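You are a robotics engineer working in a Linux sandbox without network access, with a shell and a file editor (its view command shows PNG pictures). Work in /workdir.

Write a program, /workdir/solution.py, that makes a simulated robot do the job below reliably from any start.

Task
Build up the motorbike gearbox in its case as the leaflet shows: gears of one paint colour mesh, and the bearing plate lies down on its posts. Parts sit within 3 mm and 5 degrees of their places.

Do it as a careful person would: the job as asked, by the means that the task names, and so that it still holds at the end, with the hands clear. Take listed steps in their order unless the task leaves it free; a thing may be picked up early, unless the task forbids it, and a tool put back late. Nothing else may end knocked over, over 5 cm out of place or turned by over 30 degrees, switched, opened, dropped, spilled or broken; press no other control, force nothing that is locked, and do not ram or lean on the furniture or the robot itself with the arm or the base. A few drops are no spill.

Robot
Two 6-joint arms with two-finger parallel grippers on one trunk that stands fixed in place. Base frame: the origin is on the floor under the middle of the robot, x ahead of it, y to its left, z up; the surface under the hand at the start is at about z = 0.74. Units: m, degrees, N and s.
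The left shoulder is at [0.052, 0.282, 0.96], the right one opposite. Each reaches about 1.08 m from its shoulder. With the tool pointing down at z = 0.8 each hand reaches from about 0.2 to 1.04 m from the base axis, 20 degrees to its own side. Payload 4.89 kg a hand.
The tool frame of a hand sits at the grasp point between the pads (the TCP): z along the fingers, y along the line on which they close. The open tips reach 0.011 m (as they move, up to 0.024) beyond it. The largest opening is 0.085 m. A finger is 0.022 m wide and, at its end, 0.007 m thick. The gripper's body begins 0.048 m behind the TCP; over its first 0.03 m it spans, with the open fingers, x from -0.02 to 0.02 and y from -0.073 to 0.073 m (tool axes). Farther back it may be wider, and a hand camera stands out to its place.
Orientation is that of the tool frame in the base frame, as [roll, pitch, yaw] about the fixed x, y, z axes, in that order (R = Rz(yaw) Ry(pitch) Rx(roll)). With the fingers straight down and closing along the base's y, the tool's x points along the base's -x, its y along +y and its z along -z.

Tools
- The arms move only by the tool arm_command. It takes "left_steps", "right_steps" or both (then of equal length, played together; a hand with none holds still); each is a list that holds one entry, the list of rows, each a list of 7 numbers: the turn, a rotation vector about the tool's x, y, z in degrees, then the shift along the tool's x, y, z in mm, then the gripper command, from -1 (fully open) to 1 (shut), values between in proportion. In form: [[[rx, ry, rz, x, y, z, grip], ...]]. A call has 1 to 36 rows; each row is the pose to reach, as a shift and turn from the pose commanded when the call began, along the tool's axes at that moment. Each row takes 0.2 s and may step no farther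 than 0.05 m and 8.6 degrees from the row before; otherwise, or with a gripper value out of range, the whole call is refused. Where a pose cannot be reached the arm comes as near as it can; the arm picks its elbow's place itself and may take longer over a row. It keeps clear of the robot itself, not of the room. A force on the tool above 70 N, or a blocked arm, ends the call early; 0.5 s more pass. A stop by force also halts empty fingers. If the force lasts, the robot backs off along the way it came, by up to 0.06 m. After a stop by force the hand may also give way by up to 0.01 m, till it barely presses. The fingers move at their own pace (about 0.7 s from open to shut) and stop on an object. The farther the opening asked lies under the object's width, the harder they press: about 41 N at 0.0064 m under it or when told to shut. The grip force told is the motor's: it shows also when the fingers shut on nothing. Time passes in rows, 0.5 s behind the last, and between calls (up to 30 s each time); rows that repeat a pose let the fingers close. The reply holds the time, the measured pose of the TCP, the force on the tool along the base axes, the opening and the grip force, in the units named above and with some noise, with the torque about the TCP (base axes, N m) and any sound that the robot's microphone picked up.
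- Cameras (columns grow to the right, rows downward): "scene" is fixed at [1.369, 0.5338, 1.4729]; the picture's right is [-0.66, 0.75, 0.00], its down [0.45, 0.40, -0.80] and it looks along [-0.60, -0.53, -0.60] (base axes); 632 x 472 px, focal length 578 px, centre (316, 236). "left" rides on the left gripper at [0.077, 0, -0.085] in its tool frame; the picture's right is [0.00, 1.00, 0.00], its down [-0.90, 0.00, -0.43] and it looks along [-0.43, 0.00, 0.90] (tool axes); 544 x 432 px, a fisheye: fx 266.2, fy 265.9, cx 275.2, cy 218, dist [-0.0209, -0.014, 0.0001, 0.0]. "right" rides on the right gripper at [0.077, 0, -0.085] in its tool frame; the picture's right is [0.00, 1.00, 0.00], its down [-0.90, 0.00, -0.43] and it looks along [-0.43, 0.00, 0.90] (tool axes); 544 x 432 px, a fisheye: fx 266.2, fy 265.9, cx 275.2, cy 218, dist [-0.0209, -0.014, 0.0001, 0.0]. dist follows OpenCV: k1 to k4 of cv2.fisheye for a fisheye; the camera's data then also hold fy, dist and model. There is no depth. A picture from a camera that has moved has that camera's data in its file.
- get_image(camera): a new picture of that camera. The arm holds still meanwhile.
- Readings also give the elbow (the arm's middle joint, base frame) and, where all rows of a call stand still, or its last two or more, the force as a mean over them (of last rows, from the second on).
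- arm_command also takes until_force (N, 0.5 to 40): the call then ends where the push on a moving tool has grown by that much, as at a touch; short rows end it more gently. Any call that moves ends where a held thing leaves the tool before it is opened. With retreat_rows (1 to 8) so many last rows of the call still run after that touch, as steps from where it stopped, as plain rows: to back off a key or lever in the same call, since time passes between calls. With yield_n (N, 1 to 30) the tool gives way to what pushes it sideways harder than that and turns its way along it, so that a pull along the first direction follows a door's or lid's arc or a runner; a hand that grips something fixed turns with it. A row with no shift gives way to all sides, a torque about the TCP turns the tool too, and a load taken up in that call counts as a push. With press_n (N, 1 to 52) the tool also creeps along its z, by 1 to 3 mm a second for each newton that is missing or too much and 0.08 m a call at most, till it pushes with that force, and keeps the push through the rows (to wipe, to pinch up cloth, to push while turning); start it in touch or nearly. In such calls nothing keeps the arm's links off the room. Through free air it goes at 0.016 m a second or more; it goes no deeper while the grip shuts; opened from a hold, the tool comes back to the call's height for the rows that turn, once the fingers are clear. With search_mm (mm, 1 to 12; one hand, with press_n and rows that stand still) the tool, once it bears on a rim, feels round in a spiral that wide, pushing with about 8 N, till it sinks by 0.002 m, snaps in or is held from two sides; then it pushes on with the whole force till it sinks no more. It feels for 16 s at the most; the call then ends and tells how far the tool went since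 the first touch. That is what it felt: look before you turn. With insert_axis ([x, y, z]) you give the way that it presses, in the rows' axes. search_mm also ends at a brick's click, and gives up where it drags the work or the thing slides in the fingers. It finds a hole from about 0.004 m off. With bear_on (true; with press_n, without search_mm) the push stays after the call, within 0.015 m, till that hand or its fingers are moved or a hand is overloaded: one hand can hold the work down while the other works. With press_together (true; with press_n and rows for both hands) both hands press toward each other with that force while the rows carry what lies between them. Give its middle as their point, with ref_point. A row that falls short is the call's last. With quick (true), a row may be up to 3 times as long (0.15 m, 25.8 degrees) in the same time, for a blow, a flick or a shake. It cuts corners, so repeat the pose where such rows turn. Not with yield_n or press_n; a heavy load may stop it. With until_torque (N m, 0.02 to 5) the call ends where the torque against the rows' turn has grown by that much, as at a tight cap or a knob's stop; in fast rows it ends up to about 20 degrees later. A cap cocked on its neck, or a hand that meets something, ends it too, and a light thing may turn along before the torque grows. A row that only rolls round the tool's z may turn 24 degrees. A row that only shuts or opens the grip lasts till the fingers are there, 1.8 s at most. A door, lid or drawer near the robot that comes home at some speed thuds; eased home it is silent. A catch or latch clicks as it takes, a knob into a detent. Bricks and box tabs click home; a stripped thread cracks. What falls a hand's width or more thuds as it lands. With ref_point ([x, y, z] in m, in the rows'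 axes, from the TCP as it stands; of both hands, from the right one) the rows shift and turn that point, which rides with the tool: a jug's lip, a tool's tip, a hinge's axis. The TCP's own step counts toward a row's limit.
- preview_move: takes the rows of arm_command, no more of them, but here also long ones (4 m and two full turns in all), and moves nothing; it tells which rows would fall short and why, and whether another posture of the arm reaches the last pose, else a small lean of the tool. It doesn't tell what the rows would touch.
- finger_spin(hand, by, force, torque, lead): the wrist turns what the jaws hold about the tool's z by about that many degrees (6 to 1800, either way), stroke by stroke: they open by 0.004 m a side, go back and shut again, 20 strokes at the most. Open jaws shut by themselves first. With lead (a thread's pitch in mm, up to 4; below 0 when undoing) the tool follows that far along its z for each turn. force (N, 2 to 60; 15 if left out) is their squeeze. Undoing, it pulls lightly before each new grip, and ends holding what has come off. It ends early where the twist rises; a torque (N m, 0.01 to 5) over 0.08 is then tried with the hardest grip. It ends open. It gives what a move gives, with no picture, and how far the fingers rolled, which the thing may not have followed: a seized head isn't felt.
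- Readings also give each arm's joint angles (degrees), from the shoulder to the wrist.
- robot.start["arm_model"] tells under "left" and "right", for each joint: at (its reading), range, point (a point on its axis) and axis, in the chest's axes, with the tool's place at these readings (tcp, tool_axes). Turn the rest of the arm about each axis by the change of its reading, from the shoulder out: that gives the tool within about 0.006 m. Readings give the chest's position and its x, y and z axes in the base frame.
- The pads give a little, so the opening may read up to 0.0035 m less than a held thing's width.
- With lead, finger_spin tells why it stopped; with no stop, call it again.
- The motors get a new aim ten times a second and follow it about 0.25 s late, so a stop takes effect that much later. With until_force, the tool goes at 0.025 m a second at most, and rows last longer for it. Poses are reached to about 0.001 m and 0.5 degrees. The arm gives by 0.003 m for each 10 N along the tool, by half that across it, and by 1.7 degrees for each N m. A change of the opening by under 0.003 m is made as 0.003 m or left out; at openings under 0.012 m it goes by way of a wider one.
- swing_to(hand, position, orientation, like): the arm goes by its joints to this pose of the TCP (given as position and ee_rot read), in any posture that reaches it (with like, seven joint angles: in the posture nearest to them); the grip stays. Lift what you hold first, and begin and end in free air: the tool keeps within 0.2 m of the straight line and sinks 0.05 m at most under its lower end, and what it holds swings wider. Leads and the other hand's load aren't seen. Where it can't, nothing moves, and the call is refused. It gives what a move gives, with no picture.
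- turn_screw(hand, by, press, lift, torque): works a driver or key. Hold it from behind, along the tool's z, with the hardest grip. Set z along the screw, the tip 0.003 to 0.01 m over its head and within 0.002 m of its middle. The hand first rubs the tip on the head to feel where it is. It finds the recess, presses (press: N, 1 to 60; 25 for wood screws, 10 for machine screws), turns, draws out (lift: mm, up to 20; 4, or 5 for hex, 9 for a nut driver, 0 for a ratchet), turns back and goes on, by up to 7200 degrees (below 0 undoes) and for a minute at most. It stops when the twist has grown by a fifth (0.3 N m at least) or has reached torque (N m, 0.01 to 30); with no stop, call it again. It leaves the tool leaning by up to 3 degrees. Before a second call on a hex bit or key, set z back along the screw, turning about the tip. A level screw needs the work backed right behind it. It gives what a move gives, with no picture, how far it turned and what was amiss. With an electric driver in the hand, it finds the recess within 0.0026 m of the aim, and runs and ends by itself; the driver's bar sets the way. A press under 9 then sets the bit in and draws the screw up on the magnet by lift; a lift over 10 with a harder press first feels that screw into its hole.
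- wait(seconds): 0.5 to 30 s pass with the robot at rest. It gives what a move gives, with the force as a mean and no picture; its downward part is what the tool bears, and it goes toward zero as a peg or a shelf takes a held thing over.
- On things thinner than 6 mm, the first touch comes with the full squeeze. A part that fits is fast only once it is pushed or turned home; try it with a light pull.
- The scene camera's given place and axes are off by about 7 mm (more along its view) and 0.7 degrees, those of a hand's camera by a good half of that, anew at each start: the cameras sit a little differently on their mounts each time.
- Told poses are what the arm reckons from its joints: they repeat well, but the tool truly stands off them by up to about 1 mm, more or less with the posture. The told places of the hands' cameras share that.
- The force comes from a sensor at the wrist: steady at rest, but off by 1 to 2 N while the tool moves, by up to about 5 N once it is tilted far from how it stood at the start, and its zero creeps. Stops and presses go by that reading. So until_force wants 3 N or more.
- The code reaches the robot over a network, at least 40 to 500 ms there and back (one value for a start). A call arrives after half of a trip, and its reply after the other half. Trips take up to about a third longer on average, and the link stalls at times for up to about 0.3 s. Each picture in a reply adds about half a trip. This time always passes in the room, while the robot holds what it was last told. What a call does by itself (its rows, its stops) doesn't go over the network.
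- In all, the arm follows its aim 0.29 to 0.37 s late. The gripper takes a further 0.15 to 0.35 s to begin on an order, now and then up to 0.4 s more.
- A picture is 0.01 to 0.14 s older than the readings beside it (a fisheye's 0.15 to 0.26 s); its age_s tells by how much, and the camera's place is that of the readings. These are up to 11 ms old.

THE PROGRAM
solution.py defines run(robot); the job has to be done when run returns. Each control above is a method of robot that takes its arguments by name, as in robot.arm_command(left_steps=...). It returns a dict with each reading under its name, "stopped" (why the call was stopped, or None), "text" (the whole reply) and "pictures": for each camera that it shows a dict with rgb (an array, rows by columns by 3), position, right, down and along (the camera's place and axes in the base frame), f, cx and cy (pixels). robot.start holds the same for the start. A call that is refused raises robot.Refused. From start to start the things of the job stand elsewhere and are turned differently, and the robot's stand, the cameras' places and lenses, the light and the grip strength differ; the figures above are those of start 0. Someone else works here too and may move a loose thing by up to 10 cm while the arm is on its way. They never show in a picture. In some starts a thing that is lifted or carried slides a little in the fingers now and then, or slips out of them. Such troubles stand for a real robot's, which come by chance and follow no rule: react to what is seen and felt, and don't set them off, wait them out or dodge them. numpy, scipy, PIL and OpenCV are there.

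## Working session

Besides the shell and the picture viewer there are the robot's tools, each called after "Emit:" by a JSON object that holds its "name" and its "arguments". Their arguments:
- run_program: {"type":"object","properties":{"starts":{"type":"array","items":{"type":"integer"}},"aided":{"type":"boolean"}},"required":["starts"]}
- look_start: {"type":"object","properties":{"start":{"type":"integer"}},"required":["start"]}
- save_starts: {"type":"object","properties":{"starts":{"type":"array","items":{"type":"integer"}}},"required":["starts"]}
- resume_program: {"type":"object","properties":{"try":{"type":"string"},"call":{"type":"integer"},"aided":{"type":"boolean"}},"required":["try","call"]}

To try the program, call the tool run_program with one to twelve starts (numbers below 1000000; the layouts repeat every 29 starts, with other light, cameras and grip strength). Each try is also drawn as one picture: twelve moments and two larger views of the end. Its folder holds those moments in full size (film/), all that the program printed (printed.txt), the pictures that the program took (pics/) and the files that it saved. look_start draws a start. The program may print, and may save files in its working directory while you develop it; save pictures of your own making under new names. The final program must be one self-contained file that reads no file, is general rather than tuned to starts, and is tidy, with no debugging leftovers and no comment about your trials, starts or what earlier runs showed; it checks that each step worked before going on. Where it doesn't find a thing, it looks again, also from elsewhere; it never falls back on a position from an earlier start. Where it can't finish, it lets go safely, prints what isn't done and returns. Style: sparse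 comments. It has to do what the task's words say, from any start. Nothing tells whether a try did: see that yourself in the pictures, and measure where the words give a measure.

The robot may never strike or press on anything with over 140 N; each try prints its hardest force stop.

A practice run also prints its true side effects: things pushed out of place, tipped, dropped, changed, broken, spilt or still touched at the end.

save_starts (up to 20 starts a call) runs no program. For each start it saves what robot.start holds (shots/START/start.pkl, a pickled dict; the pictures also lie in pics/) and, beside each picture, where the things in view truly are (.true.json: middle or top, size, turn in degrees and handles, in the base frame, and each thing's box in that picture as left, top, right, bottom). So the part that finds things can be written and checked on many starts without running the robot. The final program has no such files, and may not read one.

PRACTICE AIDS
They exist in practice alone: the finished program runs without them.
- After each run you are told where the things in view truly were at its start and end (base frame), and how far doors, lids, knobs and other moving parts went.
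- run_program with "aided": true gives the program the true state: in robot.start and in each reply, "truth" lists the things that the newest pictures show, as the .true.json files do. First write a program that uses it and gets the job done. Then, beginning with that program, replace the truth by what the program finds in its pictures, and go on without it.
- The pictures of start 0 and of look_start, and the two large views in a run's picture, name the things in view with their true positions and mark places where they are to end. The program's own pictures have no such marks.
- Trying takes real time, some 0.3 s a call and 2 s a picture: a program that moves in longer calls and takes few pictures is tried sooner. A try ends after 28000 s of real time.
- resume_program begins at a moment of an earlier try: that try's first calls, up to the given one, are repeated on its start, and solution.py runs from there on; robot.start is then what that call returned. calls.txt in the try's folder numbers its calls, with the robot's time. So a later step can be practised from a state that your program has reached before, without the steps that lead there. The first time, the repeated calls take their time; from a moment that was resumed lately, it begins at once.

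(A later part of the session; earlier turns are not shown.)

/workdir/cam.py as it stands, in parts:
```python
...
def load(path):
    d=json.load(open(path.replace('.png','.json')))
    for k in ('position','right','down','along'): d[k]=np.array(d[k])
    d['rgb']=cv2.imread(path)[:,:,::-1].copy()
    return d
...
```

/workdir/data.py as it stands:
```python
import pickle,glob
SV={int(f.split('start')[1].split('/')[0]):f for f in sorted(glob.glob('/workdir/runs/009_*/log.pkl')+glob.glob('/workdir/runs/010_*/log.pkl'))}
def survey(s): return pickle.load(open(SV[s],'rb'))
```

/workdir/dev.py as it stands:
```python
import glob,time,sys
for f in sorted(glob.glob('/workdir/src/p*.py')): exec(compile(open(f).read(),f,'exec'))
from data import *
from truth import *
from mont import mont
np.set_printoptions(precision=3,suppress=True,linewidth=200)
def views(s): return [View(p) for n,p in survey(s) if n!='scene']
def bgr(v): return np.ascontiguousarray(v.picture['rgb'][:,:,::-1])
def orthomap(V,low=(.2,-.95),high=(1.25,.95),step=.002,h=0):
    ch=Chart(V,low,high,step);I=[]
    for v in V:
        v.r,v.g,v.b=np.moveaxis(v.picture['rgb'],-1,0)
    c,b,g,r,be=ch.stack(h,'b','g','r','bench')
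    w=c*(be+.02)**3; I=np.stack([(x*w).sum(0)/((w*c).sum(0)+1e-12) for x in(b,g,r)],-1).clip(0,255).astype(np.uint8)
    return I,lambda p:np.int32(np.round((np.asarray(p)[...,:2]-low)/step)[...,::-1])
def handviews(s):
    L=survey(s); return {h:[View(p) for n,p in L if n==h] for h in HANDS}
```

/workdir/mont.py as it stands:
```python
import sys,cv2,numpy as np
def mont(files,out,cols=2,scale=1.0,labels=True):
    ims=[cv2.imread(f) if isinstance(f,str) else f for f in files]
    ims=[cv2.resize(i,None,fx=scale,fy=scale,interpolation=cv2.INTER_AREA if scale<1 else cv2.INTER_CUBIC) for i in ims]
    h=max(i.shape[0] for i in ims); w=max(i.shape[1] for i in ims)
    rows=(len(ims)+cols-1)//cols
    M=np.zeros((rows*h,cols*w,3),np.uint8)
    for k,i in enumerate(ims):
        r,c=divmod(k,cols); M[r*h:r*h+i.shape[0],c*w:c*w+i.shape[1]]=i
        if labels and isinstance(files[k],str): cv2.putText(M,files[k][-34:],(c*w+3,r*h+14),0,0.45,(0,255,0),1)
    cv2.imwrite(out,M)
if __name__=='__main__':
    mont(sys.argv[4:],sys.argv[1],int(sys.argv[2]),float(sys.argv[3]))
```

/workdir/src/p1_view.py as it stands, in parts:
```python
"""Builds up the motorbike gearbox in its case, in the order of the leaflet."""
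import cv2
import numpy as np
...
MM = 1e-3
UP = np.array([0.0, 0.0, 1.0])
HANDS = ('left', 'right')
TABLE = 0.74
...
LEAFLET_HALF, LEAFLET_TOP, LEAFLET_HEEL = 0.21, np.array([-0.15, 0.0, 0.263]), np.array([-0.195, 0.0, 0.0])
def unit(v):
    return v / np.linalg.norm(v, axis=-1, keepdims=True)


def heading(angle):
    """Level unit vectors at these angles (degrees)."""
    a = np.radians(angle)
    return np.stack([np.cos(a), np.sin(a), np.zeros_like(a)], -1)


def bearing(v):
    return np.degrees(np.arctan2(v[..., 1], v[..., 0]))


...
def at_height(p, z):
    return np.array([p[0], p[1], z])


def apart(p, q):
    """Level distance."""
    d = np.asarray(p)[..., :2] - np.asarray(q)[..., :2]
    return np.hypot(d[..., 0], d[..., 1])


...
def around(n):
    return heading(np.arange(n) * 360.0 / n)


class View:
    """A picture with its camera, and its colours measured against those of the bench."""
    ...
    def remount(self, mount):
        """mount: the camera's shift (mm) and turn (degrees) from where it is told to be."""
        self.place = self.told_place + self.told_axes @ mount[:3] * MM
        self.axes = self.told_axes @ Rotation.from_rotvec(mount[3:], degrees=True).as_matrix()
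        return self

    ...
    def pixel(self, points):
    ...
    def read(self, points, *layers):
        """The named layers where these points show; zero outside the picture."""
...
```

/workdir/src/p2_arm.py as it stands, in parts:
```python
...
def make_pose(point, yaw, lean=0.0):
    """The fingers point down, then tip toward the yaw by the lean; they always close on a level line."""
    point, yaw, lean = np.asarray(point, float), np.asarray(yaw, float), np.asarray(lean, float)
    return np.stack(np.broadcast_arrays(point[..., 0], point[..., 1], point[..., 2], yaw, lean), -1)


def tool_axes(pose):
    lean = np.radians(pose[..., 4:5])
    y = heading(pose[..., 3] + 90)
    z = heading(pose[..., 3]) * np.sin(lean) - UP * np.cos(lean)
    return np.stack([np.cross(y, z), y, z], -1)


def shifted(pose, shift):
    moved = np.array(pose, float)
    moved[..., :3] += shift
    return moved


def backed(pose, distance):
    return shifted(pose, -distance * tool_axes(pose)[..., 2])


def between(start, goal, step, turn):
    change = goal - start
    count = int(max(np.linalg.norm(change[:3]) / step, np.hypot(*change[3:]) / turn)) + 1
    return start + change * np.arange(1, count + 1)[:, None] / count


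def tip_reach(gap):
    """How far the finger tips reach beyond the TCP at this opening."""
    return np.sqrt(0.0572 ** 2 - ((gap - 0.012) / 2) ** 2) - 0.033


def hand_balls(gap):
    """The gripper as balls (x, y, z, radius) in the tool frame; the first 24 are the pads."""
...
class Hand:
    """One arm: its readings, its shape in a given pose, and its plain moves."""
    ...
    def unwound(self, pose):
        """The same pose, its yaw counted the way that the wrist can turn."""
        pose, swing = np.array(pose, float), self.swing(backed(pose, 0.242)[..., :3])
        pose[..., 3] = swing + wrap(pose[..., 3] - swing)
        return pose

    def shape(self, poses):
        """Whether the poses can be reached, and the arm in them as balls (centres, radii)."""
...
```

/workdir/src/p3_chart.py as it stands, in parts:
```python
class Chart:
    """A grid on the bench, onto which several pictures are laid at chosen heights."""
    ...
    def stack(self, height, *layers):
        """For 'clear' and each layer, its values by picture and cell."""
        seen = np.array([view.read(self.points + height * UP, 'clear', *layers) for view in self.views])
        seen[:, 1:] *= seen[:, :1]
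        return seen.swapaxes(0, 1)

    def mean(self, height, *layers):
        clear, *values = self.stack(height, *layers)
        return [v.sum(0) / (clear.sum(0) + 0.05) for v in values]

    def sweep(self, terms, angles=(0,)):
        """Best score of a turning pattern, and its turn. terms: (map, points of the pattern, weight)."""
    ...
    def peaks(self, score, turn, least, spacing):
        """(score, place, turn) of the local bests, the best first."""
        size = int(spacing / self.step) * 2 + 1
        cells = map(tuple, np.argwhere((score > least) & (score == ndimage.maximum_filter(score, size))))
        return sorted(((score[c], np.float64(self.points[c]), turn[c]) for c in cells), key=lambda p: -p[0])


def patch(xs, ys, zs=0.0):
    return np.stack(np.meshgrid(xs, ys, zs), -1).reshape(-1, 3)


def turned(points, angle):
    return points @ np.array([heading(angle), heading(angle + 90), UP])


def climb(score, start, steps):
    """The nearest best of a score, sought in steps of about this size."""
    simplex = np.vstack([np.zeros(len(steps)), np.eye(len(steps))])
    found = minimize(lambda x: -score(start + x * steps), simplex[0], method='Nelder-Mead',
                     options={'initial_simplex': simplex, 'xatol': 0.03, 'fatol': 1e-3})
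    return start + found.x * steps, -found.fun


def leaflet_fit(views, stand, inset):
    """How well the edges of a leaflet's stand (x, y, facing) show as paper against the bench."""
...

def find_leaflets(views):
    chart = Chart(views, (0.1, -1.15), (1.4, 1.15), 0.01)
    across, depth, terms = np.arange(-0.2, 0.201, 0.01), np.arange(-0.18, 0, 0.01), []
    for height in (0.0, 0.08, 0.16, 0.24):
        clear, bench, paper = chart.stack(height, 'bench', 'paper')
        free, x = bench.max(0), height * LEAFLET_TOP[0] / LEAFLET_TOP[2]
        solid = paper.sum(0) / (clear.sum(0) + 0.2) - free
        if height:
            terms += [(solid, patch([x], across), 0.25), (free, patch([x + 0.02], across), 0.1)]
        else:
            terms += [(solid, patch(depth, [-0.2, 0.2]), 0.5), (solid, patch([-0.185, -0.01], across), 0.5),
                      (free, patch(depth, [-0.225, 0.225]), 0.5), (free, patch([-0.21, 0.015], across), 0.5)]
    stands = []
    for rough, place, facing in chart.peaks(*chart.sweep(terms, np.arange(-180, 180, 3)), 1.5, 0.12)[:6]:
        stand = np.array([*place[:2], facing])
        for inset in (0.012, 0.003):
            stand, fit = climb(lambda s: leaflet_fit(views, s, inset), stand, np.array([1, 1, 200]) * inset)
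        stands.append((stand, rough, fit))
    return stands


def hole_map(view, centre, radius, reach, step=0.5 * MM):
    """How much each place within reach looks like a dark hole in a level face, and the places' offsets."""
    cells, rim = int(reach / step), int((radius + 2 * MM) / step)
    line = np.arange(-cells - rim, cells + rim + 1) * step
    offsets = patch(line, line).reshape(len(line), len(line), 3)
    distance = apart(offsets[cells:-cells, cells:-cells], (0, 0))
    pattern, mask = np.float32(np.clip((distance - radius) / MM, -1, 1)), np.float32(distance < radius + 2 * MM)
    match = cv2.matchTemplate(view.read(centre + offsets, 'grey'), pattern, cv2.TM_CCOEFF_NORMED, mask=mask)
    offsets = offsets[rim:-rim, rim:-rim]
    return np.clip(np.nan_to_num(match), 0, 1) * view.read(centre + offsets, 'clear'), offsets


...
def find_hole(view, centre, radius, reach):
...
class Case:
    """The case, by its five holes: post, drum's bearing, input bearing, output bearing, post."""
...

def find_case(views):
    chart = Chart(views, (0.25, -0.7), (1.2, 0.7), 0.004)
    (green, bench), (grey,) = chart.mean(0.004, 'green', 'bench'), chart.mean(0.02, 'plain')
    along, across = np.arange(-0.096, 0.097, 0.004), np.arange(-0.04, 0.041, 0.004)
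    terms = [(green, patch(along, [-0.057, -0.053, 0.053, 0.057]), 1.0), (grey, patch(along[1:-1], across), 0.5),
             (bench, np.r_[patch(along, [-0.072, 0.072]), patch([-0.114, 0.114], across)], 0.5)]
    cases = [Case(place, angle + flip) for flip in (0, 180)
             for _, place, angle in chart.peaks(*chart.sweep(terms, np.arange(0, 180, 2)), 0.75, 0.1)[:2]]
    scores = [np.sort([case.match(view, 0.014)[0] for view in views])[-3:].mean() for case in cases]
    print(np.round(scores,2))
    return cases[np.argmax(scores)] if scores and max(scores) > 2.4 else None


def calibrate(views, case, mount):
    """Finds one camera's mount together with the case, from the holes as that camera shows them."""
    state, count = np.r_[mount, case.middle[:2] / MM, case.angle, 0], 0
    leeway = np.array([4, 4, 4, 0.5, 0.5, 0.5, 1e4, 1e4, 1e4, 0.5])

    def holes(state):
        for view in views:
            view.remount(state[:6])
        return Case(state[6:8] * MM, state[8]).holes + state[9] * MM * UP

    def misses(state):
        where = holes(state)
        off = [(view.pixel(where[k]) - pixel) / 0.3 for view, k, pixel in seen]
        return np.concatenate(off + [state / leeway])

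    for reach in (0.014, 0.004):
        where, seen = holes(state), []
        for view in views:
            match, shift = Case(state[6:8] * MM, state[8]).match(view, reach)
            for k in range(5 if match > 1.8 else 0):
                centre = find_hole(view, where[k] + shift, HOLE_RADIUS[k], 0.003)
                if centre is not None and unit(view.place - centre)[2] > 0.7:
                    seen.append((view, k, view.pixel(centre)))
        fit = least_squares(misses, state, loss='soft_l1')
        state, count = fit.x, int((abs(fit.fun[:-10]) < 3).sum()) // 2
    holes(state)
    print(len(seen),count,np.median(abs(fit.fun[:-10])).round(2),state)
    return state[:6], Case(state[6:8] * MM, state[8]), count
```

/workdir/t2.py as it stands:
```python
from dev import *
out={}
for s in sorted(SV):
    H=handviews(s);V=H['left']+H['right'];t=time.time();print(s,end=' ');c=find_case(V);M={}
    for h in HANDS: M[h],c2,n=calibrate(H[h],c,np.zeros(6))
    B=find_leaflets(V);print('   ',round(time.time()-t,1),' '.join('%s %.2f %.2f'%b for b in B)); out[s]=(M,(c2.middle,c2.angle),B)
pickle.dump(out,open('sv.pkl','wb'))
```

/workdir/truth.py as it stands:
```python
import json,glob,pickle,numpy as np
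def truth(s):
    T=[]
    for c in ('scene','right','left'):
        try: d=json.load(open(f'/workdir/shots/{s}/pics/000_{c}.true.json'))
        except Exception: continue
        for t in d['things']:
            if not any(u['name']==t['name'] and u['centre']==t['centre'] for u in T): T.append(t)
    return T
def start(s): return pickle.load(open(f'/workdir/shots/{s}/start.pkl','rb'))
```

```bash
cd /workdir && python3 - <<'EOF'
s=open('src/p3_chart.py').read()
a=s.index("def find_case");b=s.index("def calibrate")
s=s[:a]+'''def find_case(views):
    chart = Chart(views, (0.25, -0.7), (1.2, 0.7), 0.004)
    green, grey, free = *chart.mean(0.006, 'green'), *chart.mean(0.02, 'plain'), chart.stack(0, 'bench')[1].max(0)
    along, across = np.arange(-0.096, 0.097, 0.004), np.arange(-0.04, 0.041, 0.004)
    terms = [(green, patch(along, [-0.057, -0.053, 0.053, 0.057]), 1.0), (grey, patch(along[1:-1], across), 0.5),
             (free, np.r_[patch(along, [-0.068, 0.068]), patch([-0.108, 0.108], across)], 0.5),
             (free, np.r_[patch(along, [-0.052, 0.052]), patch([-0.092, 0.092], across)], -0.5)]
    found = []
    for rough, place, angle in chart.peaks(*chart.sweep(terms, np.arange(0, 180, 2)), 0.7, 0.1)[:4]:
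        for case in (Case(place, angle), Case(place, angle + 180)):
            matches, shifts = zip(*sorted((case.match(view, 0.024) for view in views), key=lambda m: -m[0])[:3])
            found.append((np.mean(matches), Case(place + np.median(shifts, 0), case.angle)))
            print('%.2f %.2f %s' % (rough, found[-1][0], np.median(shifts, 0)[:2]*1e3), end='; ')
    match, case = max(found, key=lambda f: f[0], default=(0, None))
    return case if match > 2.6 else None


'''+s[b:]
open('src/p3_chart.py','w').write(s)
EOF
python3 t2.py 2>&1 | cut -c1-260
```

```text
0 1.43 4.39 [ -2.5 -16.5]; 1.43 2.09 [-1. 17.]; 0.87 0.98 [-17.  10.]; 0.87 0.94 [-16.5 -16.5]; 0.79 1.36 [-6. 19.]; 0.79 1.46 [3.5 7.5]; 0.79 1.15 [-1.5 19. ]; 0.79 1.22 [ 13.5 -16. ]; 12 12 0.25 [ -0.026  -0.467   1.74   -0.152  -0.261   0.216 686.431 -66.16
13 13 0.36 [ -0.202   1.417  -4.382  -0.005  -0.33    0.452 689.561 -74.198  85.98    0.053]
    6.7 [ 0.522  0.003 -4.78 ] 2.78 0.96 [  0.327   0.02  175.157] 2.35 0.87 [ 0.458 -0.638 -3.84 ] 2.01 0.54 [  0.264  -0.624 176.077] 1.93 0.48 [  0.759   0.663 176.787] 1.87 0.62 [ 0.954  0.65  -3.078] 1.64 0.58
3 1.59 4.57 [ 0.5 -6. ]; 1.59 3.08 [  0. -21.]; 0.78 1.21 [ 5.5 10. ]; 0.78 1.34 [19. -7.]; 0.77 1.23 [-11.   -0.5]; 0.77 1.32 [-6.  -8.5]; 0.77 1.11 [ 3.5 -2.5]; 0.77 1.03 [ 7. -3.]; 11 11 0.26 [  0.042   1.474  -0.861   0.164   0.189  -0.312 743.743 -99.595 
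13 13 0.31 [  0.045   1.288  -1.349   0.403   0.163  -0.059 742.555 -96.833  83.478   0.07 ]
    6.7 [ 0.527 -0.086 -7.034] 2.72 1.04 [  0.334  -0.059 172.978] 2.18 0.90 [ 0.486 -0.656 -6.9  ] 2.12 0.62 [  0.292  -0.634 173.178] 1.95 0.59 [  0.846   0.629 173.215] 1.85 0.62 [ 1.04   0.611 -6.717] 1.77 0.61
4 1.39 2.52 [-3.5 10. ]; 1.39 4.09 [ 2.5 -3. ]; 0.83 1.26 [15.5 11. ]; 0.83 1.36 [ 5.5 16.5]; 0.76 1.45 [9.  4.5]; 0.76 1.30 [ -8.5 -14. ]; 0.76 1.22 [-5.5  8.5]; 0.76 1.07 [ 9.5 10. ]; 9 9 0.19 [ -0.021   2.059  -1.108  -0.001   0.082  -0.112 775.589  22.617 
9 9 0.21 [  0.006   1.615  -5.843   0.015  -0.      0.231 767.392  20.713 276.315  -0.052]
    6.6 [   0.973    0.037 -170.164] 2.22 0.59 [1.164 0.071 9.663] 2.15 0.49 [ 0.832 -0.71   6.114] 2.05 0.65 [   0.639   -0.73  -173.838] 1.98 0.63 [   0.894    0.624 -172.787] 1.80 0.44 [1.094 0.646 5.372] 1.73 0.39
5 1.49 3.88 [ -2.5 -10. ]; 1.49 2.27 [ 4.5 12.5]; 0.84 1.22 [-1.  -3.5]; 0.84 1.04 [2. 7.]; 0.81 1.05 [  3.5 -11.5]; 0.81 1.01 [-10.5  12. ]; 0.78 1.29 [-4.5  7. ]; 0.78 1.20 [-4.  8.]; 12 12 0.4 [ -2.     -0.208  -6.194   0.127  -0.276   0.203 771.151  49.899
9 9 0.29 [  0.012   1.277  -1.34   -0.162  -0.     -0.302 772.439  47.334  89.948   0.011]
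    6.7 [0.567 0.039 1.081] 2.75 1.10 [ 0.583 -0.538  0.199] 2.37 0.75 [   0.372    0.039 -179.05 ] 2.24 0.96 [   0.388   -0.539 -179.87 ] 2.06 0.71 [ 0.575 -0.226  2.66 ] 1.69 0.45 [   0.788    0.784 -179.833] 1.67 0.50
8 1.35 2.72 [-3.5 19.5]; 1.35 4.65 [-4.5  4.5]; 0.86 1.10 [-6.5 -6. ]; 0.86 1.08 [-3.5 -8. ]; 0.80 1.43 [ -7.5 -11.5]; 0.80 1.32 [ -3.5 -10. ]; 0.77 1.02 [-10.5  12. ]; 0.77 1.09 [-9.5 14. ]; 11 11 0.26 [  0.027  -1.885   1.296  -0.008  -0.373   0.621 653.615 
10 10 0.3 [  0.008  -0.012   0.008  -0.291   0.516  -0.008 647.302 -11.407 269.165   0.   ]
    6.8 [1.04  0.017 0.555] 2.44 0.69 [   0.845    0.016 -179.361] 2.42 0.81 [ 0.621 -0.747 -1.044] 1.85 0.62 [   0.85     0.567 -179.922] 1.84 0.51 [   0.426   -0.742 -181.021] 1.76 0.62 [ 1.047  0.568 -1.444] 1.70 0.53
9 1.47 2.74 [ 1. 19.]; 1.47 4.49 [3.5 5.5]; 0.83 1.26 [-3.  3.]; 0.83 1.23 [ 8. 13.]; 0.79 1.23 [14.  -5.5]; 0.79 1.07 [ 6.  -7.5]; 0.76 1.23 [ -2.5 -13. ]; 0.76 1.28 [-5.5 -8. ]; 14 14 0.27 [  0.005   3.699  -2.036   0.228   0.128  -0.018 724.742  98.448 266.
12 12 0.19 [ -0.006   2.399  -6.16    0.146  -0.014   0.135 719.062  92.57  266.763  -0.041]
    6.7 [   0.917    0.057 -181.837] 2.40 0.63 [ 1.112  0.056 -1.802] 2.37 0.53 [ 0.661 -0.629 -3.463] 2.21 0.64 [  0.466  -0.621 176.604] 1.96 0.53 [  0.95    0.67  176.633] 1.80 0.41 [ 1.144  0.66  -3.889] 1.68 0.41
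11 1.31 4.24 [-2.   5.5]; 1.31 2.53 [ -0.5 -10. ]; 0.82 1.26 [12.5 14. ]; 0.82 1.19 [-3.5 14.5]; 0.82 1.47 [-1.   2.5]; 0.82 1.33 [ -2. -12.]; 0.80 1.23 [-22. -14.]; 0.80 1.25 [-4.5  4. ]; 5 5 0.23 [  0.006   1.932  -3.075  -0.203  -0.348  -0.224 818.385 -76.7
11 11 0.16 [ -0.961   1.81   -2.402  -0.236  -0.193   0.107 818.907 -72.47   92.286  -0.036]
    6.5 [ 0.625 -0.064  4.076] 2.63 1.20 [ 0.653 -0.665  2.24 ] 2.29 0.77 [   0.431   -0.077 -176.25 ] 2.24 1.06 [   0.457   -0.673 -177.82 ] 1.98 0.67 [   0.802    0.657 -177.281] 1.71 0.54 [0.997 0.665 2.594] 1.62 0.53
18 1.51 4.46 [ -4.  -11.5]; 1.51 2.27 [ -1.  -20.5]; 0.80 1.01 [-11.    7.5]; 0.80 0.97 [6.  2.5]; 0.79 1.42 [-0.5 18. ]; 0.79 1.22 [-12.   10.5]; 0.78 1.20 [1.5 2.5]; 0.78 1.41 [-14.5   1.5]; 9 9 0.18 [ -0.008  -0.75   -0.323  -0.025  -0.07    0.161 789.629 -
12 12 0.19 [  2.154   1.067   0.884  -0.049   0.075  -0.087 787.878 -67.776  91.564   0.013]
    6.6 [0.594 0.014 6.062] 2.62 1.17 [   0.399   -0.005 -174.276] 2.26 1.04 [ 0.614 -0.659  1.511] 2.08 0.77 [   0.419   -0.664 -178.453] 1.93 0.66 [   0.786    0.664 -178.274] 1.75 0.60 [0.981 0.671 1.565] 1.67 0.55
21 1.37 3.92 [ -1.5 -15.5]; 1.37 2.27 [ -2.  -18.5]; 0.78 1.24 [-16.5   6. ]; 0.78 1.21 [9.5 9.5]; 0.75 1.29 [-11. -15.]; 0.75 1.17 [ 0.  16.5]; 0.75 1.24 [13. -3.]; 0.75 1.10 [12. 13.]; 5 5 0.16 [  -0.046    2.912   -7.795   -0.171    0.044   -0.423  790.597 
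17 17 0.4 [   2.713    6.316   -5.015   -0.205    0.178   -0.073  792.904 -152.459   87.88    -0.054]
    6.2 [ 0.592 -0.122 -3.696] 2.67 1.15 [  0.397  -0.109 176.189] 2.25 1.10 [ 0.579 -0.729 -2.402] 1.93 0.60 [  0.837   0.582 177.975] 1.89 0.65 [ 1.032  0.574 -2.041] 1.73 0.55 [  0.384  -0.721 177.595] 1.72 0.57
28 1.56 4.53 [ 4.5 -7.5]; 1.56 2.77 [  1.  -21.5]; 0.88 1.01 [11.  -3.5]; 0.88 1.02 [-17.5  -6. ]; 0.80 1.22 [10.   9.5]; 0.80 1.19 [-2.5 -0.5]; 0.78 1.02 [5. 5.]; 0.78 1.05 [-14.5   5. ]; 10 10 0.17 [  0.002   0.685  -1.216  -0.47    0.374  -0.117 718.678 -48
9 9 0.43 [  0.01   -1.572   1.448  -0.228   0.114   0.412 711.438 -49.371  86.588   0.044]
    6.0 [ 0.53  -0.047 -0.755] 2.82 0.79 [   0.334   -0.045 -180.785] 2.41 0.73 [ 0.485 -0.621 -3.534] 2.18 0.61 [  0.29   -0.611 176.507] 1.99 0.57 [ 0.975  0.671 -3.303] 1.68 0.52 [  0.78    0.683 176.641] 1.67 0.51
```

```bash
cd /workdir && python3 - <<'EOF'
s=open('src/p3_chart.py').read()
s=s.replace("def find_leaflets(views):\n","def find_leaflets(views, work):\n    \"\"\"The leaflets on their stands, which face the work.\"\"\"\n")
a=s.index("    for rough, place, facing in");b=s.index("def hole_map")
s=s[:a]+'''    for _, place, facing in chart.peaks(*chart.sweep(terms, np.arange(-180, 180, 3)), 1.45, 0.12):
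        stand = np.array([*place[:2], facing])
        if (work - place) @ heading(facing) < LEAFLET_HEEL[0] / 2:
            stand += (*turned(LEAFLET_HEEL, facing)[:2], 180)
        if all(apart(stand, other) > 0.38 for other in stands):
            for inset in (0.012, 0.003):
                stand, fit = climb(lambda s: leaflet_fit(views, s, inset), stand, np.array([1, 1, 200]) * inset)
            if fit > 0.3:
                stands.append(stand)
    return stands


'''+s[b:]
s=s.replace("""            print('%.2f %.2f %s' % (rough, found[-1][0], np.median(shifts, 0)[:2]*1e3), end='; ')\n""","")
s=s.replace("for rough, place, angle in chart.peaks(*chart.sweep(terms, np.arange(0, 180, 2)), 0.7, 0.1)[:4]","for _, place, angle in chart.peaks(*chart.sweep(terms, np.arange(0, 180, 2)), 0.8, 0.1)[:2]")
s=s.replace("case.match(view, 0.024)","case.match(view, 0.028)")
s=s.replace("    print(len(seen),count,np.median(abs(fit.fun[:-10])).round(2),state)\n","")
open('src/p3_chart.py','w').write(s)
EOF
cat > src/p5_room.py <<'EOF'


def block(start, end, radius, top):
    """Something solid up to a height, within a radius of a level line."""
    return (*start[:2], *end[:2], radius, top)


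def from_line(points, start, end):
    run, offset = end - start, points - start
    share = np.clip((offset * run).sum(-1) / ((run * run).sum(-1) + 1e-12), 0, 1)
    return np.linalg.norm(offset - share[..., None] * run, axis=-1)


class Room:
    """What stands on the bench, and the ways past it."""

    def __init__(self, leaflets, blocks):
        self.leaflets, self.blocks = leaflets, np.array(blocks).reshape(-1, 6)

    def distance(self, centres, radii):
        """How far each ball is from all that stands about; far ones count as 0.04 m."""
        radii = np.broadcast_to(radii, centres.shape[:-1])
        free = np.full(radii.shape, 0.04)
        top, heel = LEAFLET_TOP[::2], LEAFLET_HEEL[::2]
        for stand in self.leaflets:
            q = turned(centres - at_height(stand, TABLE), -stand[2])
            near = (abs(q[..., 1]) < 0.32) & (abs(q[..., 0] + 0.1) < 0.21) & (q[..., 2] < 0.37)
            x, y, z = q[near].T
            side = np.minimum(from_line(np.c_[x, z], np.zeros(2), top), from_line(np.c_[x, z], heel, top))
            side[(x < z / top[1] * top[0]) & (x > heel[0] + z / top[1] * (top[0] - heel[0]))] = 0
            gap = np.hypot(side, np.maximum(abs(y) - LEAFLET_HALF, 0)) - radii[near] - 5 * MM
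            free[near] = np.minimum(free[near], gap)
        low = centres[..., 2] - radii < TABLE + 0.15
        points, reach, least = centres[low], radii[low], free[low]
        for b in self.blocks:
            span = apart(b[:2], b[2:4]) / 2 + b[4] + 0.04
            near = (points[:, 2] - reach < b[5] + 0.04) & (abs(points[:, 0] - (b[0] + b[2]) / 2) - reach < span)
            near &= abs(points[:, 1] - (b[1] + b[3]) / 2) - reach < span
            if near.any():
                level, above = from_line(points[near, :2], b[:2], b[2:4]) - b[4], points[near, 2] - b[5]
                gap = np.where((level > 0) & (above > 0), np.hypot(level, above), np.maximum(level, above))
                least[near] = np.minimum(least[near], gap - reach[near])
        free[low] = least
        return free

    def clearance(self, hand, poses, gap, load=()):
        """The least room round arm, hand and load in each pose; negative also where it can't be reached."""
        reached, arm, arm_radii = hand.shape(poses)
        balls, poses = np.vstack([hand_balls(gap), *load]), poses[reached]
        centres = np.concatenate([poses[:, None, :3] + balls[:, :3] @ tool_axes(poses).swapaxes(1, 2), arm[reached]], 1)
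        radii = np.r_[balls[:, 3], arm_radii]
        over_bench = centres[..., 2] - radii - TABLE
        over_bench[:, :24] = over_bench[:, len(balls) - len(load):len(balls)] = 1
        room = np.full(len(reached), -1.0)
        room[reached] = np.minimum(self.distance(centres, radii), over_bench).min(1)
        return room

    def route(self, hand, start, goal, gap, load=()):
        """Poses to pass on straight lines, the goal last; None if no way is found."""
        ends, random = np.array([start, goal]), np.random.default_rng(0)
        tight = self.clearance(hand, ends, gap, load)

        def length(a, b):
            return np.linalg.norm((a - b) * (1, 1, 1, 0.001, 0.002), axis=-1)

        def roomy(poses):
            needed = (np.maximum(tight, -0.01) - 1.5 * MM + 0.1 * length(poses[:, None], ends)).min(1)
            return self.clearance(hand, poses, gap, load) > np.minimum(needed, margin)

        for count, margin in ((40, 0.022), (150, 0.014), (300, 0.006)):
            nodes = start + np.clip(random.uniform(-0.6, 1.6, (count, 1)), 0, 1) * (goal - start)
            nodes += random.normal(size=(count, 5)) * (0.15, 0.15, 0, 20, 25) * random.random((count, 1)) ** 2
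            nodes[:, 2] += random.random(count) * (TABLE + 0.42 - nodes[:, 2])
            nodes = np.vstack([shifted(ends, 0.04 * UP), shifted(ends, 0.1 * UP), backed(ends, 0.06), nodes])
            nodes = np.vstack([ends, nodes[roomy(nodes)]])
            queue, done = [(0.0, 0.0, [0])], set()
            for _ in range(12 * count):
                while queue and queue[0][2][-1] in done:
                    heapq.heappop(queue)
                if not queue:
                    break
                _, cost, path = heapq.heappop(queue)
                if len(path) > 1 and not roomy(between(*nodes[path[-2:]], 0.012, 5.0)).all():
                    continue
                if path[-1] == 1:
                    return list(nodes[path[1:]])
                done.add(path[-1])
                costs = cost + length(nodes, nodes[path[-1]]) + 0.05
                for k, guess in enumerate(costs + 1.3 * length(nodes, goal)):
                    if k not in done:
                        heapq.heappush(queue, (guess, costs[k], path + [k]))
        return None
EOF
sed -i 's/^import cv2$/import heapq\n\nimport cv2/' src/p1_view.py
cat > t2.py <<'EOF'
from dev import *
out={}
for s in sorted(SV):
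    H=handviews(s);V=H['left']+H['right'];M={};G=[np.array(t['centre'])+.006*UP for t in truth(s) if 'gear' in t['name']]
    for h in HANDS:
        m=np.zeros(6)
        for reach in(.012,.003):
            obs=[(v,g,find_hole(v.remount(m),g,.007,reach)) for v in H[h] for g in G];obs=[(v,g,v.pixel(c)) for v,g,c in obs if c is not None]
            r=least_squares(lambda m:np.concatenate([v.remount(m).pixel(g)-p for v,g,p in obs]+[m*.02]),m,loss='soft_l1',f_scale=.5);m=r.x
        M[h]=m;[v.remount(m) for v in H[h]]
    c=find_case(V);B=find_leaflets(V,c.middle);out[s]=(M,(c.middle,c.angle),B);print(s,len(obs),np.median(abs(r.fun)).round(2),m,c.middle[:2],c.angle,*B)
pickle.dump(out,open('sv.pkl','wb'))
EOF
python3 t2.py; cat >> dev.py <<'EOF'
def scene(s):
    M,c,B=pickle.load(open('/workdir/sv.pkl','rb'))[s];H=handviews(s)
    return [v.remount(M[h]) for h in HANDS for v in H[h]],Case(*c),B
EOF
```

```text
0 33 0.17 [ 6.189  0.945 -2.948 -0.036 -0.466  0.506] [ 0.689 -0.069] 86.0 [ 0.524  0.    -5.124] [ 0.457 -0.639 -3.781] [  0.761   0.661 176.09 ]
3 36 0.11 [ 4.039  2.062 -1.037  0.386  0.043 -0.096] [ 0.743 -0.094] 84.0 [ 0.528 -0.083 -6.937] [ 0.486 -0.655 -6.64 ] [  0.847   0.632 173.335]
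4 24 0.09 [ 0.399  3.907 -4.232 -0.112  0.208  0.319] [0.771 0.023] 276.0 [   0.976    0.04  -170.714] [ 0.835 -0.706  6.118] [   0.9      0.628 -173.667]
5 29 0.17 [ 6.135  2.79  -1.189 -0.04  -0.258 -0.653] [0.772 0.051] 92.0 [0.568 0.042 1.218] [ 0.584 -0.537  0.456] [   0.785    0.782 -179.373]
8 29 0.14 [-2.297  1.964 -0.317 -0.258  0.52  -0.06 ] [ 0.649 -0.014] 268.0 [  0.848   0.018 180.293] [ 0.622 -0.746 -1.003] [   0.851    0.57  -180.578]
9 19 0.09 [ 5.495  3.603 -7.709  0.259  0.013  0.045] [0.718 0.098] 266.0 [   0.915    0.063 -181.625] [ 0.663 -0.634 -3.186] [  0.945   0.672 176.658]
11 34 0.09 [ 0.528  2.444 -3.052 -0.12  -0.352 -0.02 ] [ 0.818 -0.073] 92.0 [ 0.626 -0.063  4.07 ] [ 0.653 -0.666  2.355] [   0.806    0.662 -177.331]
18 34 0.13 [ 4.826  0.07   0.163 -0.148 -0.257 -0.159] [ 0.787 -0.068] 92.0 [0.594 0.015 5.827] [ 0.614 -0.66   1.585] [   0.785    0.666 -178.101]
21 31 0.12 [ 5.146  6.113 -5.336 -0.216 -0.103 -0.211] [ 0.793 -0.153] 88.0 [ 0.593 -0.122 -3.662] [ 0.579 -0.73  -2.35 ] [   0.839    0.581 -182.027]
28 34 0.17 [ 3.508  0.443  2.904 -0.094 -0.087  0.372] [ 0.713 -0.047] 88.0 [ 0.524 -0.046 -0.907] [ 0.486 -0.62  -3.44 ] [  0.773   0.683 177.007]
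```

```bash
cd /workdir && cat >> dev.py <<'EOF'
class Fake:
    def __init__(s): s.start=start(0)
def hands():
    r=Fake();R=dict(r.start);return [Hand(r,n,R) for n in HANDS]
EOF
cat > t4.py <<'EOF'
from dev import *
SVP=pickle.load(open('sv.pkl','rb'));H=hands()
for s in sorted(SV):
    M,c,B=SVP[s];c=Case(*c);room=Room(B,[block(c.holes[k],c.holes[k],.009,.836) for k in(0,4)]);o=[]
    items=[(t['name'],np.array(t['centre']),t['size'][1]) for t in truth(s)]+[('post%d'%k,c.holes[k],.01) for k in(0,4)]+[('out',c.holes[3],.05)]
    for n,p,w in items:
        z=.80 if 'shaft' in n else .805 if 'drum' in n and p[2]>.78 else .755 if 'dowel' in n else .875 if 'post' in n else .775 if n=='out' else .744
        res=[]
        for h in H:
            Y,Le=(a.ravel() for a in np.meshgrid(np.arange(-180,180,10.),np.arange(-40,76,5.)))
            P=h.unwound(backed(make_pose(at_height(p,z),Y,Le),tip_reach(w)))
            P[:,2]+=.011*np.sin(np.radians(abs(Le)))*.5
            cl=room.clearance(h,P,w+.012);ok=cl>.004
            res.append((int(abs(Le[ok]).min()) if ok.any() else 99,cl.max(),Y[cl.argmax()],Le[cl.argmax()],cl[Le==0].max()))
        if n[:3] in('pos','out') and 'shaft' not in n: o.append('%s %d/%d'%(n,max(res[0][4]*1e3,-9),max(res[1][4]*1e3,-9)))
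        elif min(res)[0]>20:
            k=min(res);b=max(res,key=lambda r:r[1]);o.append('%s:%s(%.0f %d %d)'%(''.join(w[:3] for w in n.split()),k[0],b[1]*1e3,b[2],b[3]))
    print(s,' '.join(o))
EOF
python3 t4.py
```

```text
0 post0 38/38 post4 38/38 out 29/29
3 thrcol:25(31 130 -30) post0 38/38 post4 38/38 out 29/29
4 post0 38/38 post4 38/38 out 29/29
5 thioutgea:45(4 40 45) fououtgea:25(29 -160 -35) post0 38/38 post4 38/38 out 29/29
8 post0 38/38 post4 38/38 out 29/29
9 post0 38/38 post4 38/38 out 29/29
11 thrcol:99(-25 20 45) post0 -9/38 post4 38/38 out 29/29
18 thioutgea:30(16 20 35) post0 -9/38 post4 38/38 out 29/29
21 casdow:99(-12 -30 60) post0 -9/38 post4 38/38 out 29/29
28 thrcol:25(28 110 -35) post0 38/38 post4 38/38 out 29/29
```

```bash
cd /workdir && cat > t3.py <<'EOF'
from dev import *
mr,ml=pickle.load(open('m0.pkl','rb'));M={'left':ml,'right':mr};print(M)
L=pickle.load(open('runs/005_start0/log.pkl','rb'));V=[View(c).remount(M[h]) for h,r,c in L];o=[]
for t in truth(0):
    p=np.array(t['centre']);
    if 'plate' in t['name']: continue
    ok=sorted([v for v in V if v.read(p+around(8)*t['size'][0]*.6,'clear').min()>.9 and v.read(p+np.array([[1],[-1]])*UP*t['size'][2]/2,'clear').min()>.9],key=lambda v:np.linalg.norm(v.place-p))
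    for v in (ok[0],ok[2],ok[4]) if t['size'][2]>.02 else ok[:1]:
        u=v.pixel(p);k=max(t['size'])*.75*266/np.linalg.norm(v.place-p)/110
        I=cv2.warpAffine(bgr(v),np.array([[k,0,u[0]-110*k],[0,k,u[1]-110*k]]),(220,220),flags=cv2.INTER_CUBIC|cv2.WARP_INVERSE_MAP);o.append(np.uint8(255*(I/255.)**.75))
mont(o,'v/a.png',7)
EOF
python3 t3.py
```

```text
{'left': array([-2.419, -5.745, 18.789, -0.346, -0.376,  0.326]), 'right': array([ 4.866, -9.597, 19.304, -0.015, -0.358,  0.546])}Traceback (most recent call last):
  File "/workdir/t3.py", line 8, in <module>
    for v in (ok[0],ok[2],ok[4]) if t['size'][2]>.02 else ok[:1]:
                    ~~^^^
IndexError: list index out of range
```

View /workdir/v/a.png

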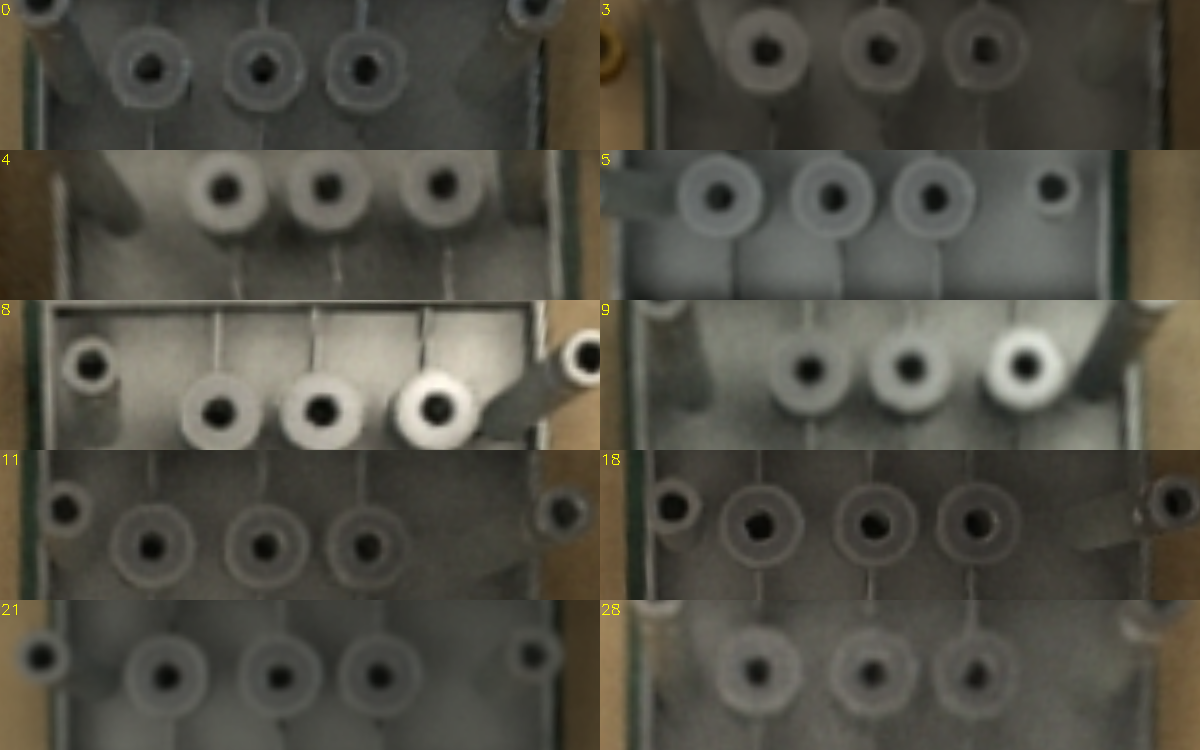

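```bash
cd /workdir && rm v/a.png; cat > t3.py <<'EOF'
from dev import *
M,c,B=pickle.load(open('sv.pkl','rb'))[0];print(M)
L=pickle.load(open('runs/005_start0/log.pkl','rb'))
m,c2,n=calibrate([View(c) for h,r,c in L if h=='right']+handviews(0)['right'],Case(*c),np.zeros(6));print(m,n,c2.holes*1e3);M['right']=m
V=[View(c).remount(M[h]) for h,r,c in L];o=[]
for t in truth(0):
    p=np.array(t['centre']);
    if 'plate' in t['name']: continue
    ok=sorted([v for v in V if v.read(p+around(8)*t['size'][0]*.6,'clear').min()>.9 and v.read(p+np.array([[1],[-1]])*UP*t['size'][2]/2,'clear').min()>.9],key=lambda v:np.linalg.norm(v.place-p))
    for v in ok[:6:2] if t['size'][2]>.02 else ok[:1]:
        u=v.pixel(p);k=max(t['size'])*.7*266/np.linalg.norm(v.place-p)/110
        I=cv2.warpAffine(bgr(v),np.array([[k,0,u[0]-110*k],[0,k,u[1]-110*k]]),(220,220),flags=cv2.INTER_CUBIC|cv2.WARP_INVERSE_MAP);o.append(np.uint8(255*(I/255.)**.75))
mont(o,'v/a.png',7)
EOF
python3 t3.py
```

```text
{'left': array([-2.706,  3.252,  3.435, -0.156, -0.27 ,  0.241]), 'right': array([ 6.189,  0.945, -2.948, -0.036, -0.466,  0.506])}
[ 4.507  1.134 -3.384 -0.039 -0.259  0.543] 82 [[ 684.016 -152.776  836.   ]
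 [ 686.331 -120.859  771.5  ]
 [ 689.659  -74.98   771.5  ]
 [ 692.625  -34.087  771.5  ]
 [ 696.169   14.784  836.   ]]
```

View /workdir/v/a.png

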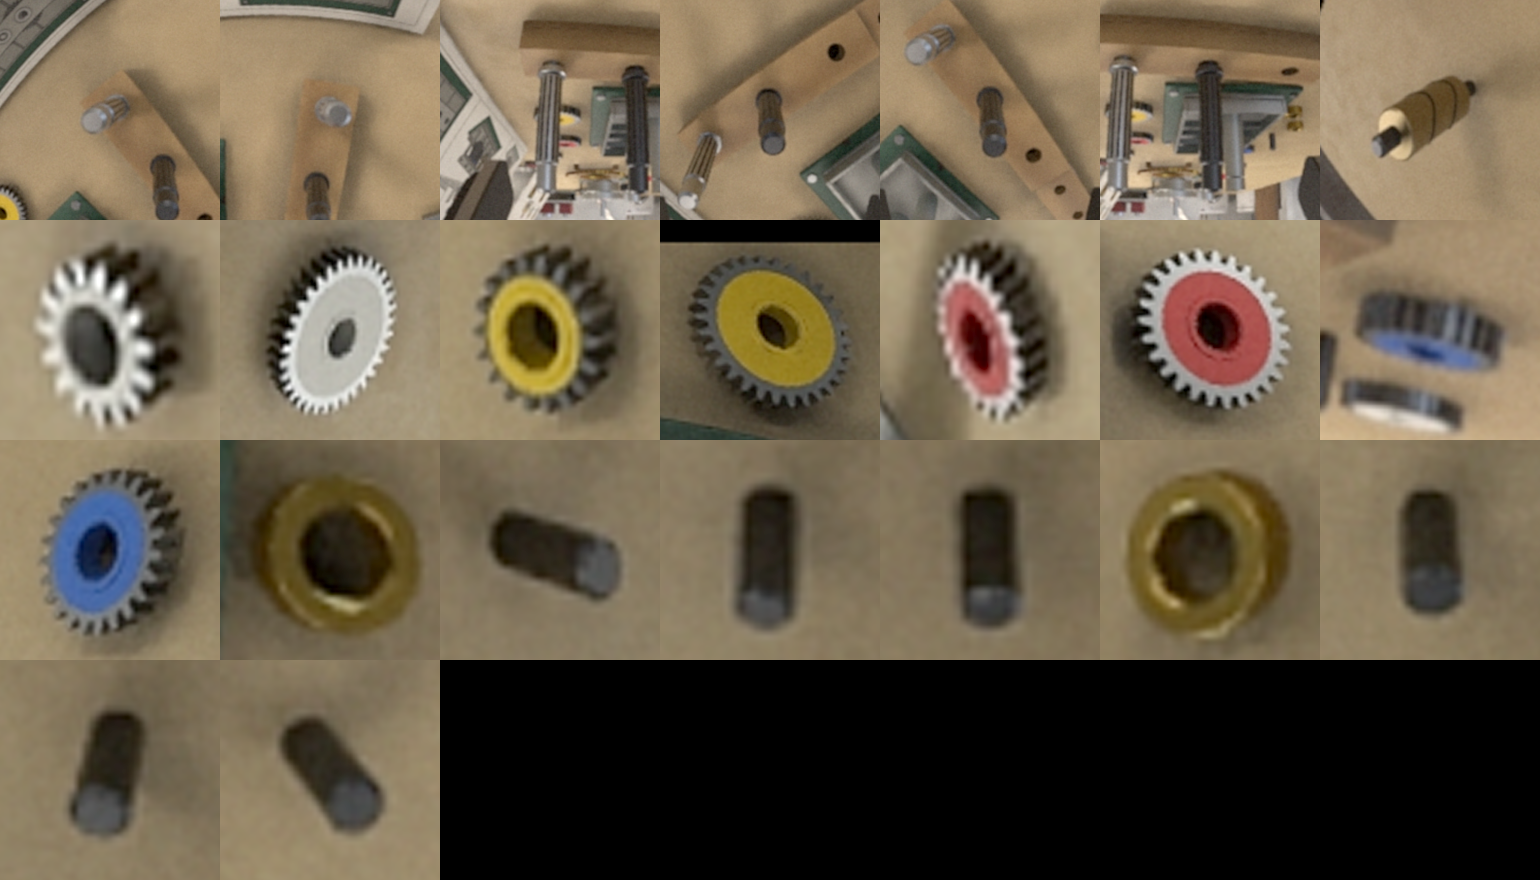

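```bash
cd /workdir && cat > t3.py <<'EOF'
from dev import *
import collections
D=collections.defaultdict(list);PR=collections.defaultdict(list)
for s in sorted(SV):
    V,c,B=scene(s);T=truth(s);it=[]
    for t in T:
        p=np.array(t['centre']);n=t['name']
        if 'gear' in n: it+=[(n[:3]+n.split()[1][:2],p+.006*UP+around(12)*(8+max(t['size'][0]*500-7.5,9))/2e3),('teeth',p+.006*UP+around(12)*(t['size'][0]/2-.004))]
        elif 'collar' in n: it+=[(n,p+.005*UP+around(12)*.0095)]
        elif 'plate' in n: it+=[(n,p+.005*UP+turned(patch(np.arange(-.08,.08,.02),[-.013,.013]),t['yaw']))]
        elif t['tilt']<5: it+=[(n+('G' if t['foot_top_z'][0]>.745 and 'dow' in n else ''),p+np.linspace(-.2,.3,9)[:,None]*t['size'][2]*UP)]
    a,b=np.array(T[0]['centre']),np.array(T[1]['centre']);u=unit(b-a);it+=[('rack',at_height(b,.762)+turned(patch(np.arange(.02,.1,.01),[-.011,.011]),bearing(u))),('green',c.place(patch(np.arange(-.08,.08,.02),[-.056,.056],.006))),('tray',c.place(patch(np.arange(-.07,.08,.02),[-.028,.028],.01)))]
    for v in V:
        for n,P in it:
            if unit(v.place-P.mean(0))[2]>.72 and v.read(P,'clear').min()>.9: D[n].append(np.median(v.read(P,'red','blue','light','bench','plain'),1))
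for n,d in D.items(): print('%-14s'%n,len(d),*['%s %5.2f %5.2f %5.2f |'%(k,*np.percentile(x,(10,50,90))) for k,x in zip('rblBP',np.array(d).T)])
EOF
python3 t3.py
```

```text
input shaft    46 r  0.09  0.14  0.17 | b -0.29 -0.22 -0.13 | l -0.87 -0.74 -0.45 | B  0.30  0.99  1.00 | P  0.00  0.00  0.12 |
output shaft   46 r  0.13  0.19  0.22 | b -0.38 -0.31 -0.17 | l -1.83 -1.60 -1.03 | B  0.00  0.00  0.23 | P  0.00  0.00  0.00 |
secou          50 r  0.17  0.18  0.19 | b -1.61 -1.33 -1.01 | l -0.30 -0.12  0.07 | B  0.00  0.00  0.00 | P  0.00  0.00  0.00 |
teeth          372 r -0.07  0.05  0.33 | b -0.42 -0.02  0.21 | l -0.59 -0.25  0.21 | B  0.00  0.00  0.52 | P  0.00  0.10  1.00 |
bearing plate  40 r -0.02 -0.01 -0.00 | b -0.00  0.00  0.02 | l -0.33 -0.12  0.18 | B  0.00  0.00  0.00 | P  1.00  1.00  1.00 |
green          32 r -0.25 -0.15 -0.09 | b -0.12 -0.08 -0.04 | l -1.00 -0.80 -0.62 | B  0.00  0.00  0.00 | P  0.00  0.34  0.50 |
tray           43 r -0.02 -0.02 -0.01 | b -0.01  0.00  0.01 | l -0.56 -0.34  0.08 | B  0.00  0.00  0.00 | P  1.00  1.00  1.00 |
firin          43 r  0.00  0.01  0.02 | b -0.02 -0.01  0.01 | l  0.04  0.16  0.28 | B  0.00  0.00  0.00 | P  1.00  1.00  1.00 |
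thiou          45 r  0.85  1.12  1.19 | b -0.00  0.01  0.02 | l -0.64 -0.49 -0.22 | B  0.00  0.00  0.00 | P  0.00  0.00  0.00 |
fouin          56 r -0.52 -0.44 -0.30 | b  0.54  0.63  0.68 | l -0.43 -0.28 -0.14 | B  0.00  0.00  0.00 | P  0.00  0.00  0.00 |
fouou          47 r -0.50 -0.41 -0.32 | b  0.55  0.62  0.66 | l -0.38 -0.27 -0.16 | B  0.00  0.00  0.00 | P  0.00  0.00  0.00 |
thrust collar  92 r  0.19  0.21  0.23 | b -0.73 -0.64 -0.52 | l -0.82 -0.63 -0.10 | B  0.00  0.00  0.00 | P  0.00  0.00  0.00 |
case dowel     81 r  0.06  0.16  0.20 | b -0.40 -0.27 -0.08 | l -1.50 -1.24 -0.94 | B  0.00  0.01  0.30 | P  0.00  0.00  0.80 |
rack           49 r  0.21  0.24  0.26 | b -0.42 -0.37 -0.29 | l -0.46 -0.34 -0.24 | B  0.00  0.00  0.54 | P  0.00  0.00  0.00 |
selector drum  29 r  0.16  0.22  0.27 | b -0.63 -0.48 -0.36 | l -1.10 -0.94 -0.84 | B  0.00  0.00  0.27 | P  0.00  0.00  0.00 |
firou          39 r  0.00  0.01  0.01 | b -0.01 -0.00  0.00 | l  0.41  0.49  0.58 | B  0.00  0.00  0.00 | P  1.00  1.00  1.00 |
secin          46 r  0.15  0.17  0.18 | b -1.03 -0.86 -0.65 | l -0.28 -0.13 -0.00 | B  0.00  0.00  0.00 | P  0.00  0.00  0.00 |
thiin          51 r  0.72  0.96  1.08 | b -0.00  0.01  0.02 | l -0.63 -0.44 -0.24 | B  0.00  0.00  0.00 | P  0.00  0.00  0.00 |
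case dowelG    10 r -0.03  0.01  0.09 | b -0.14 -0.06 -0.01 | l -1.56 -1.10 -1.01 | B  0.00  0.00  0.01 | P  0.46  0.94  1.00 |
```

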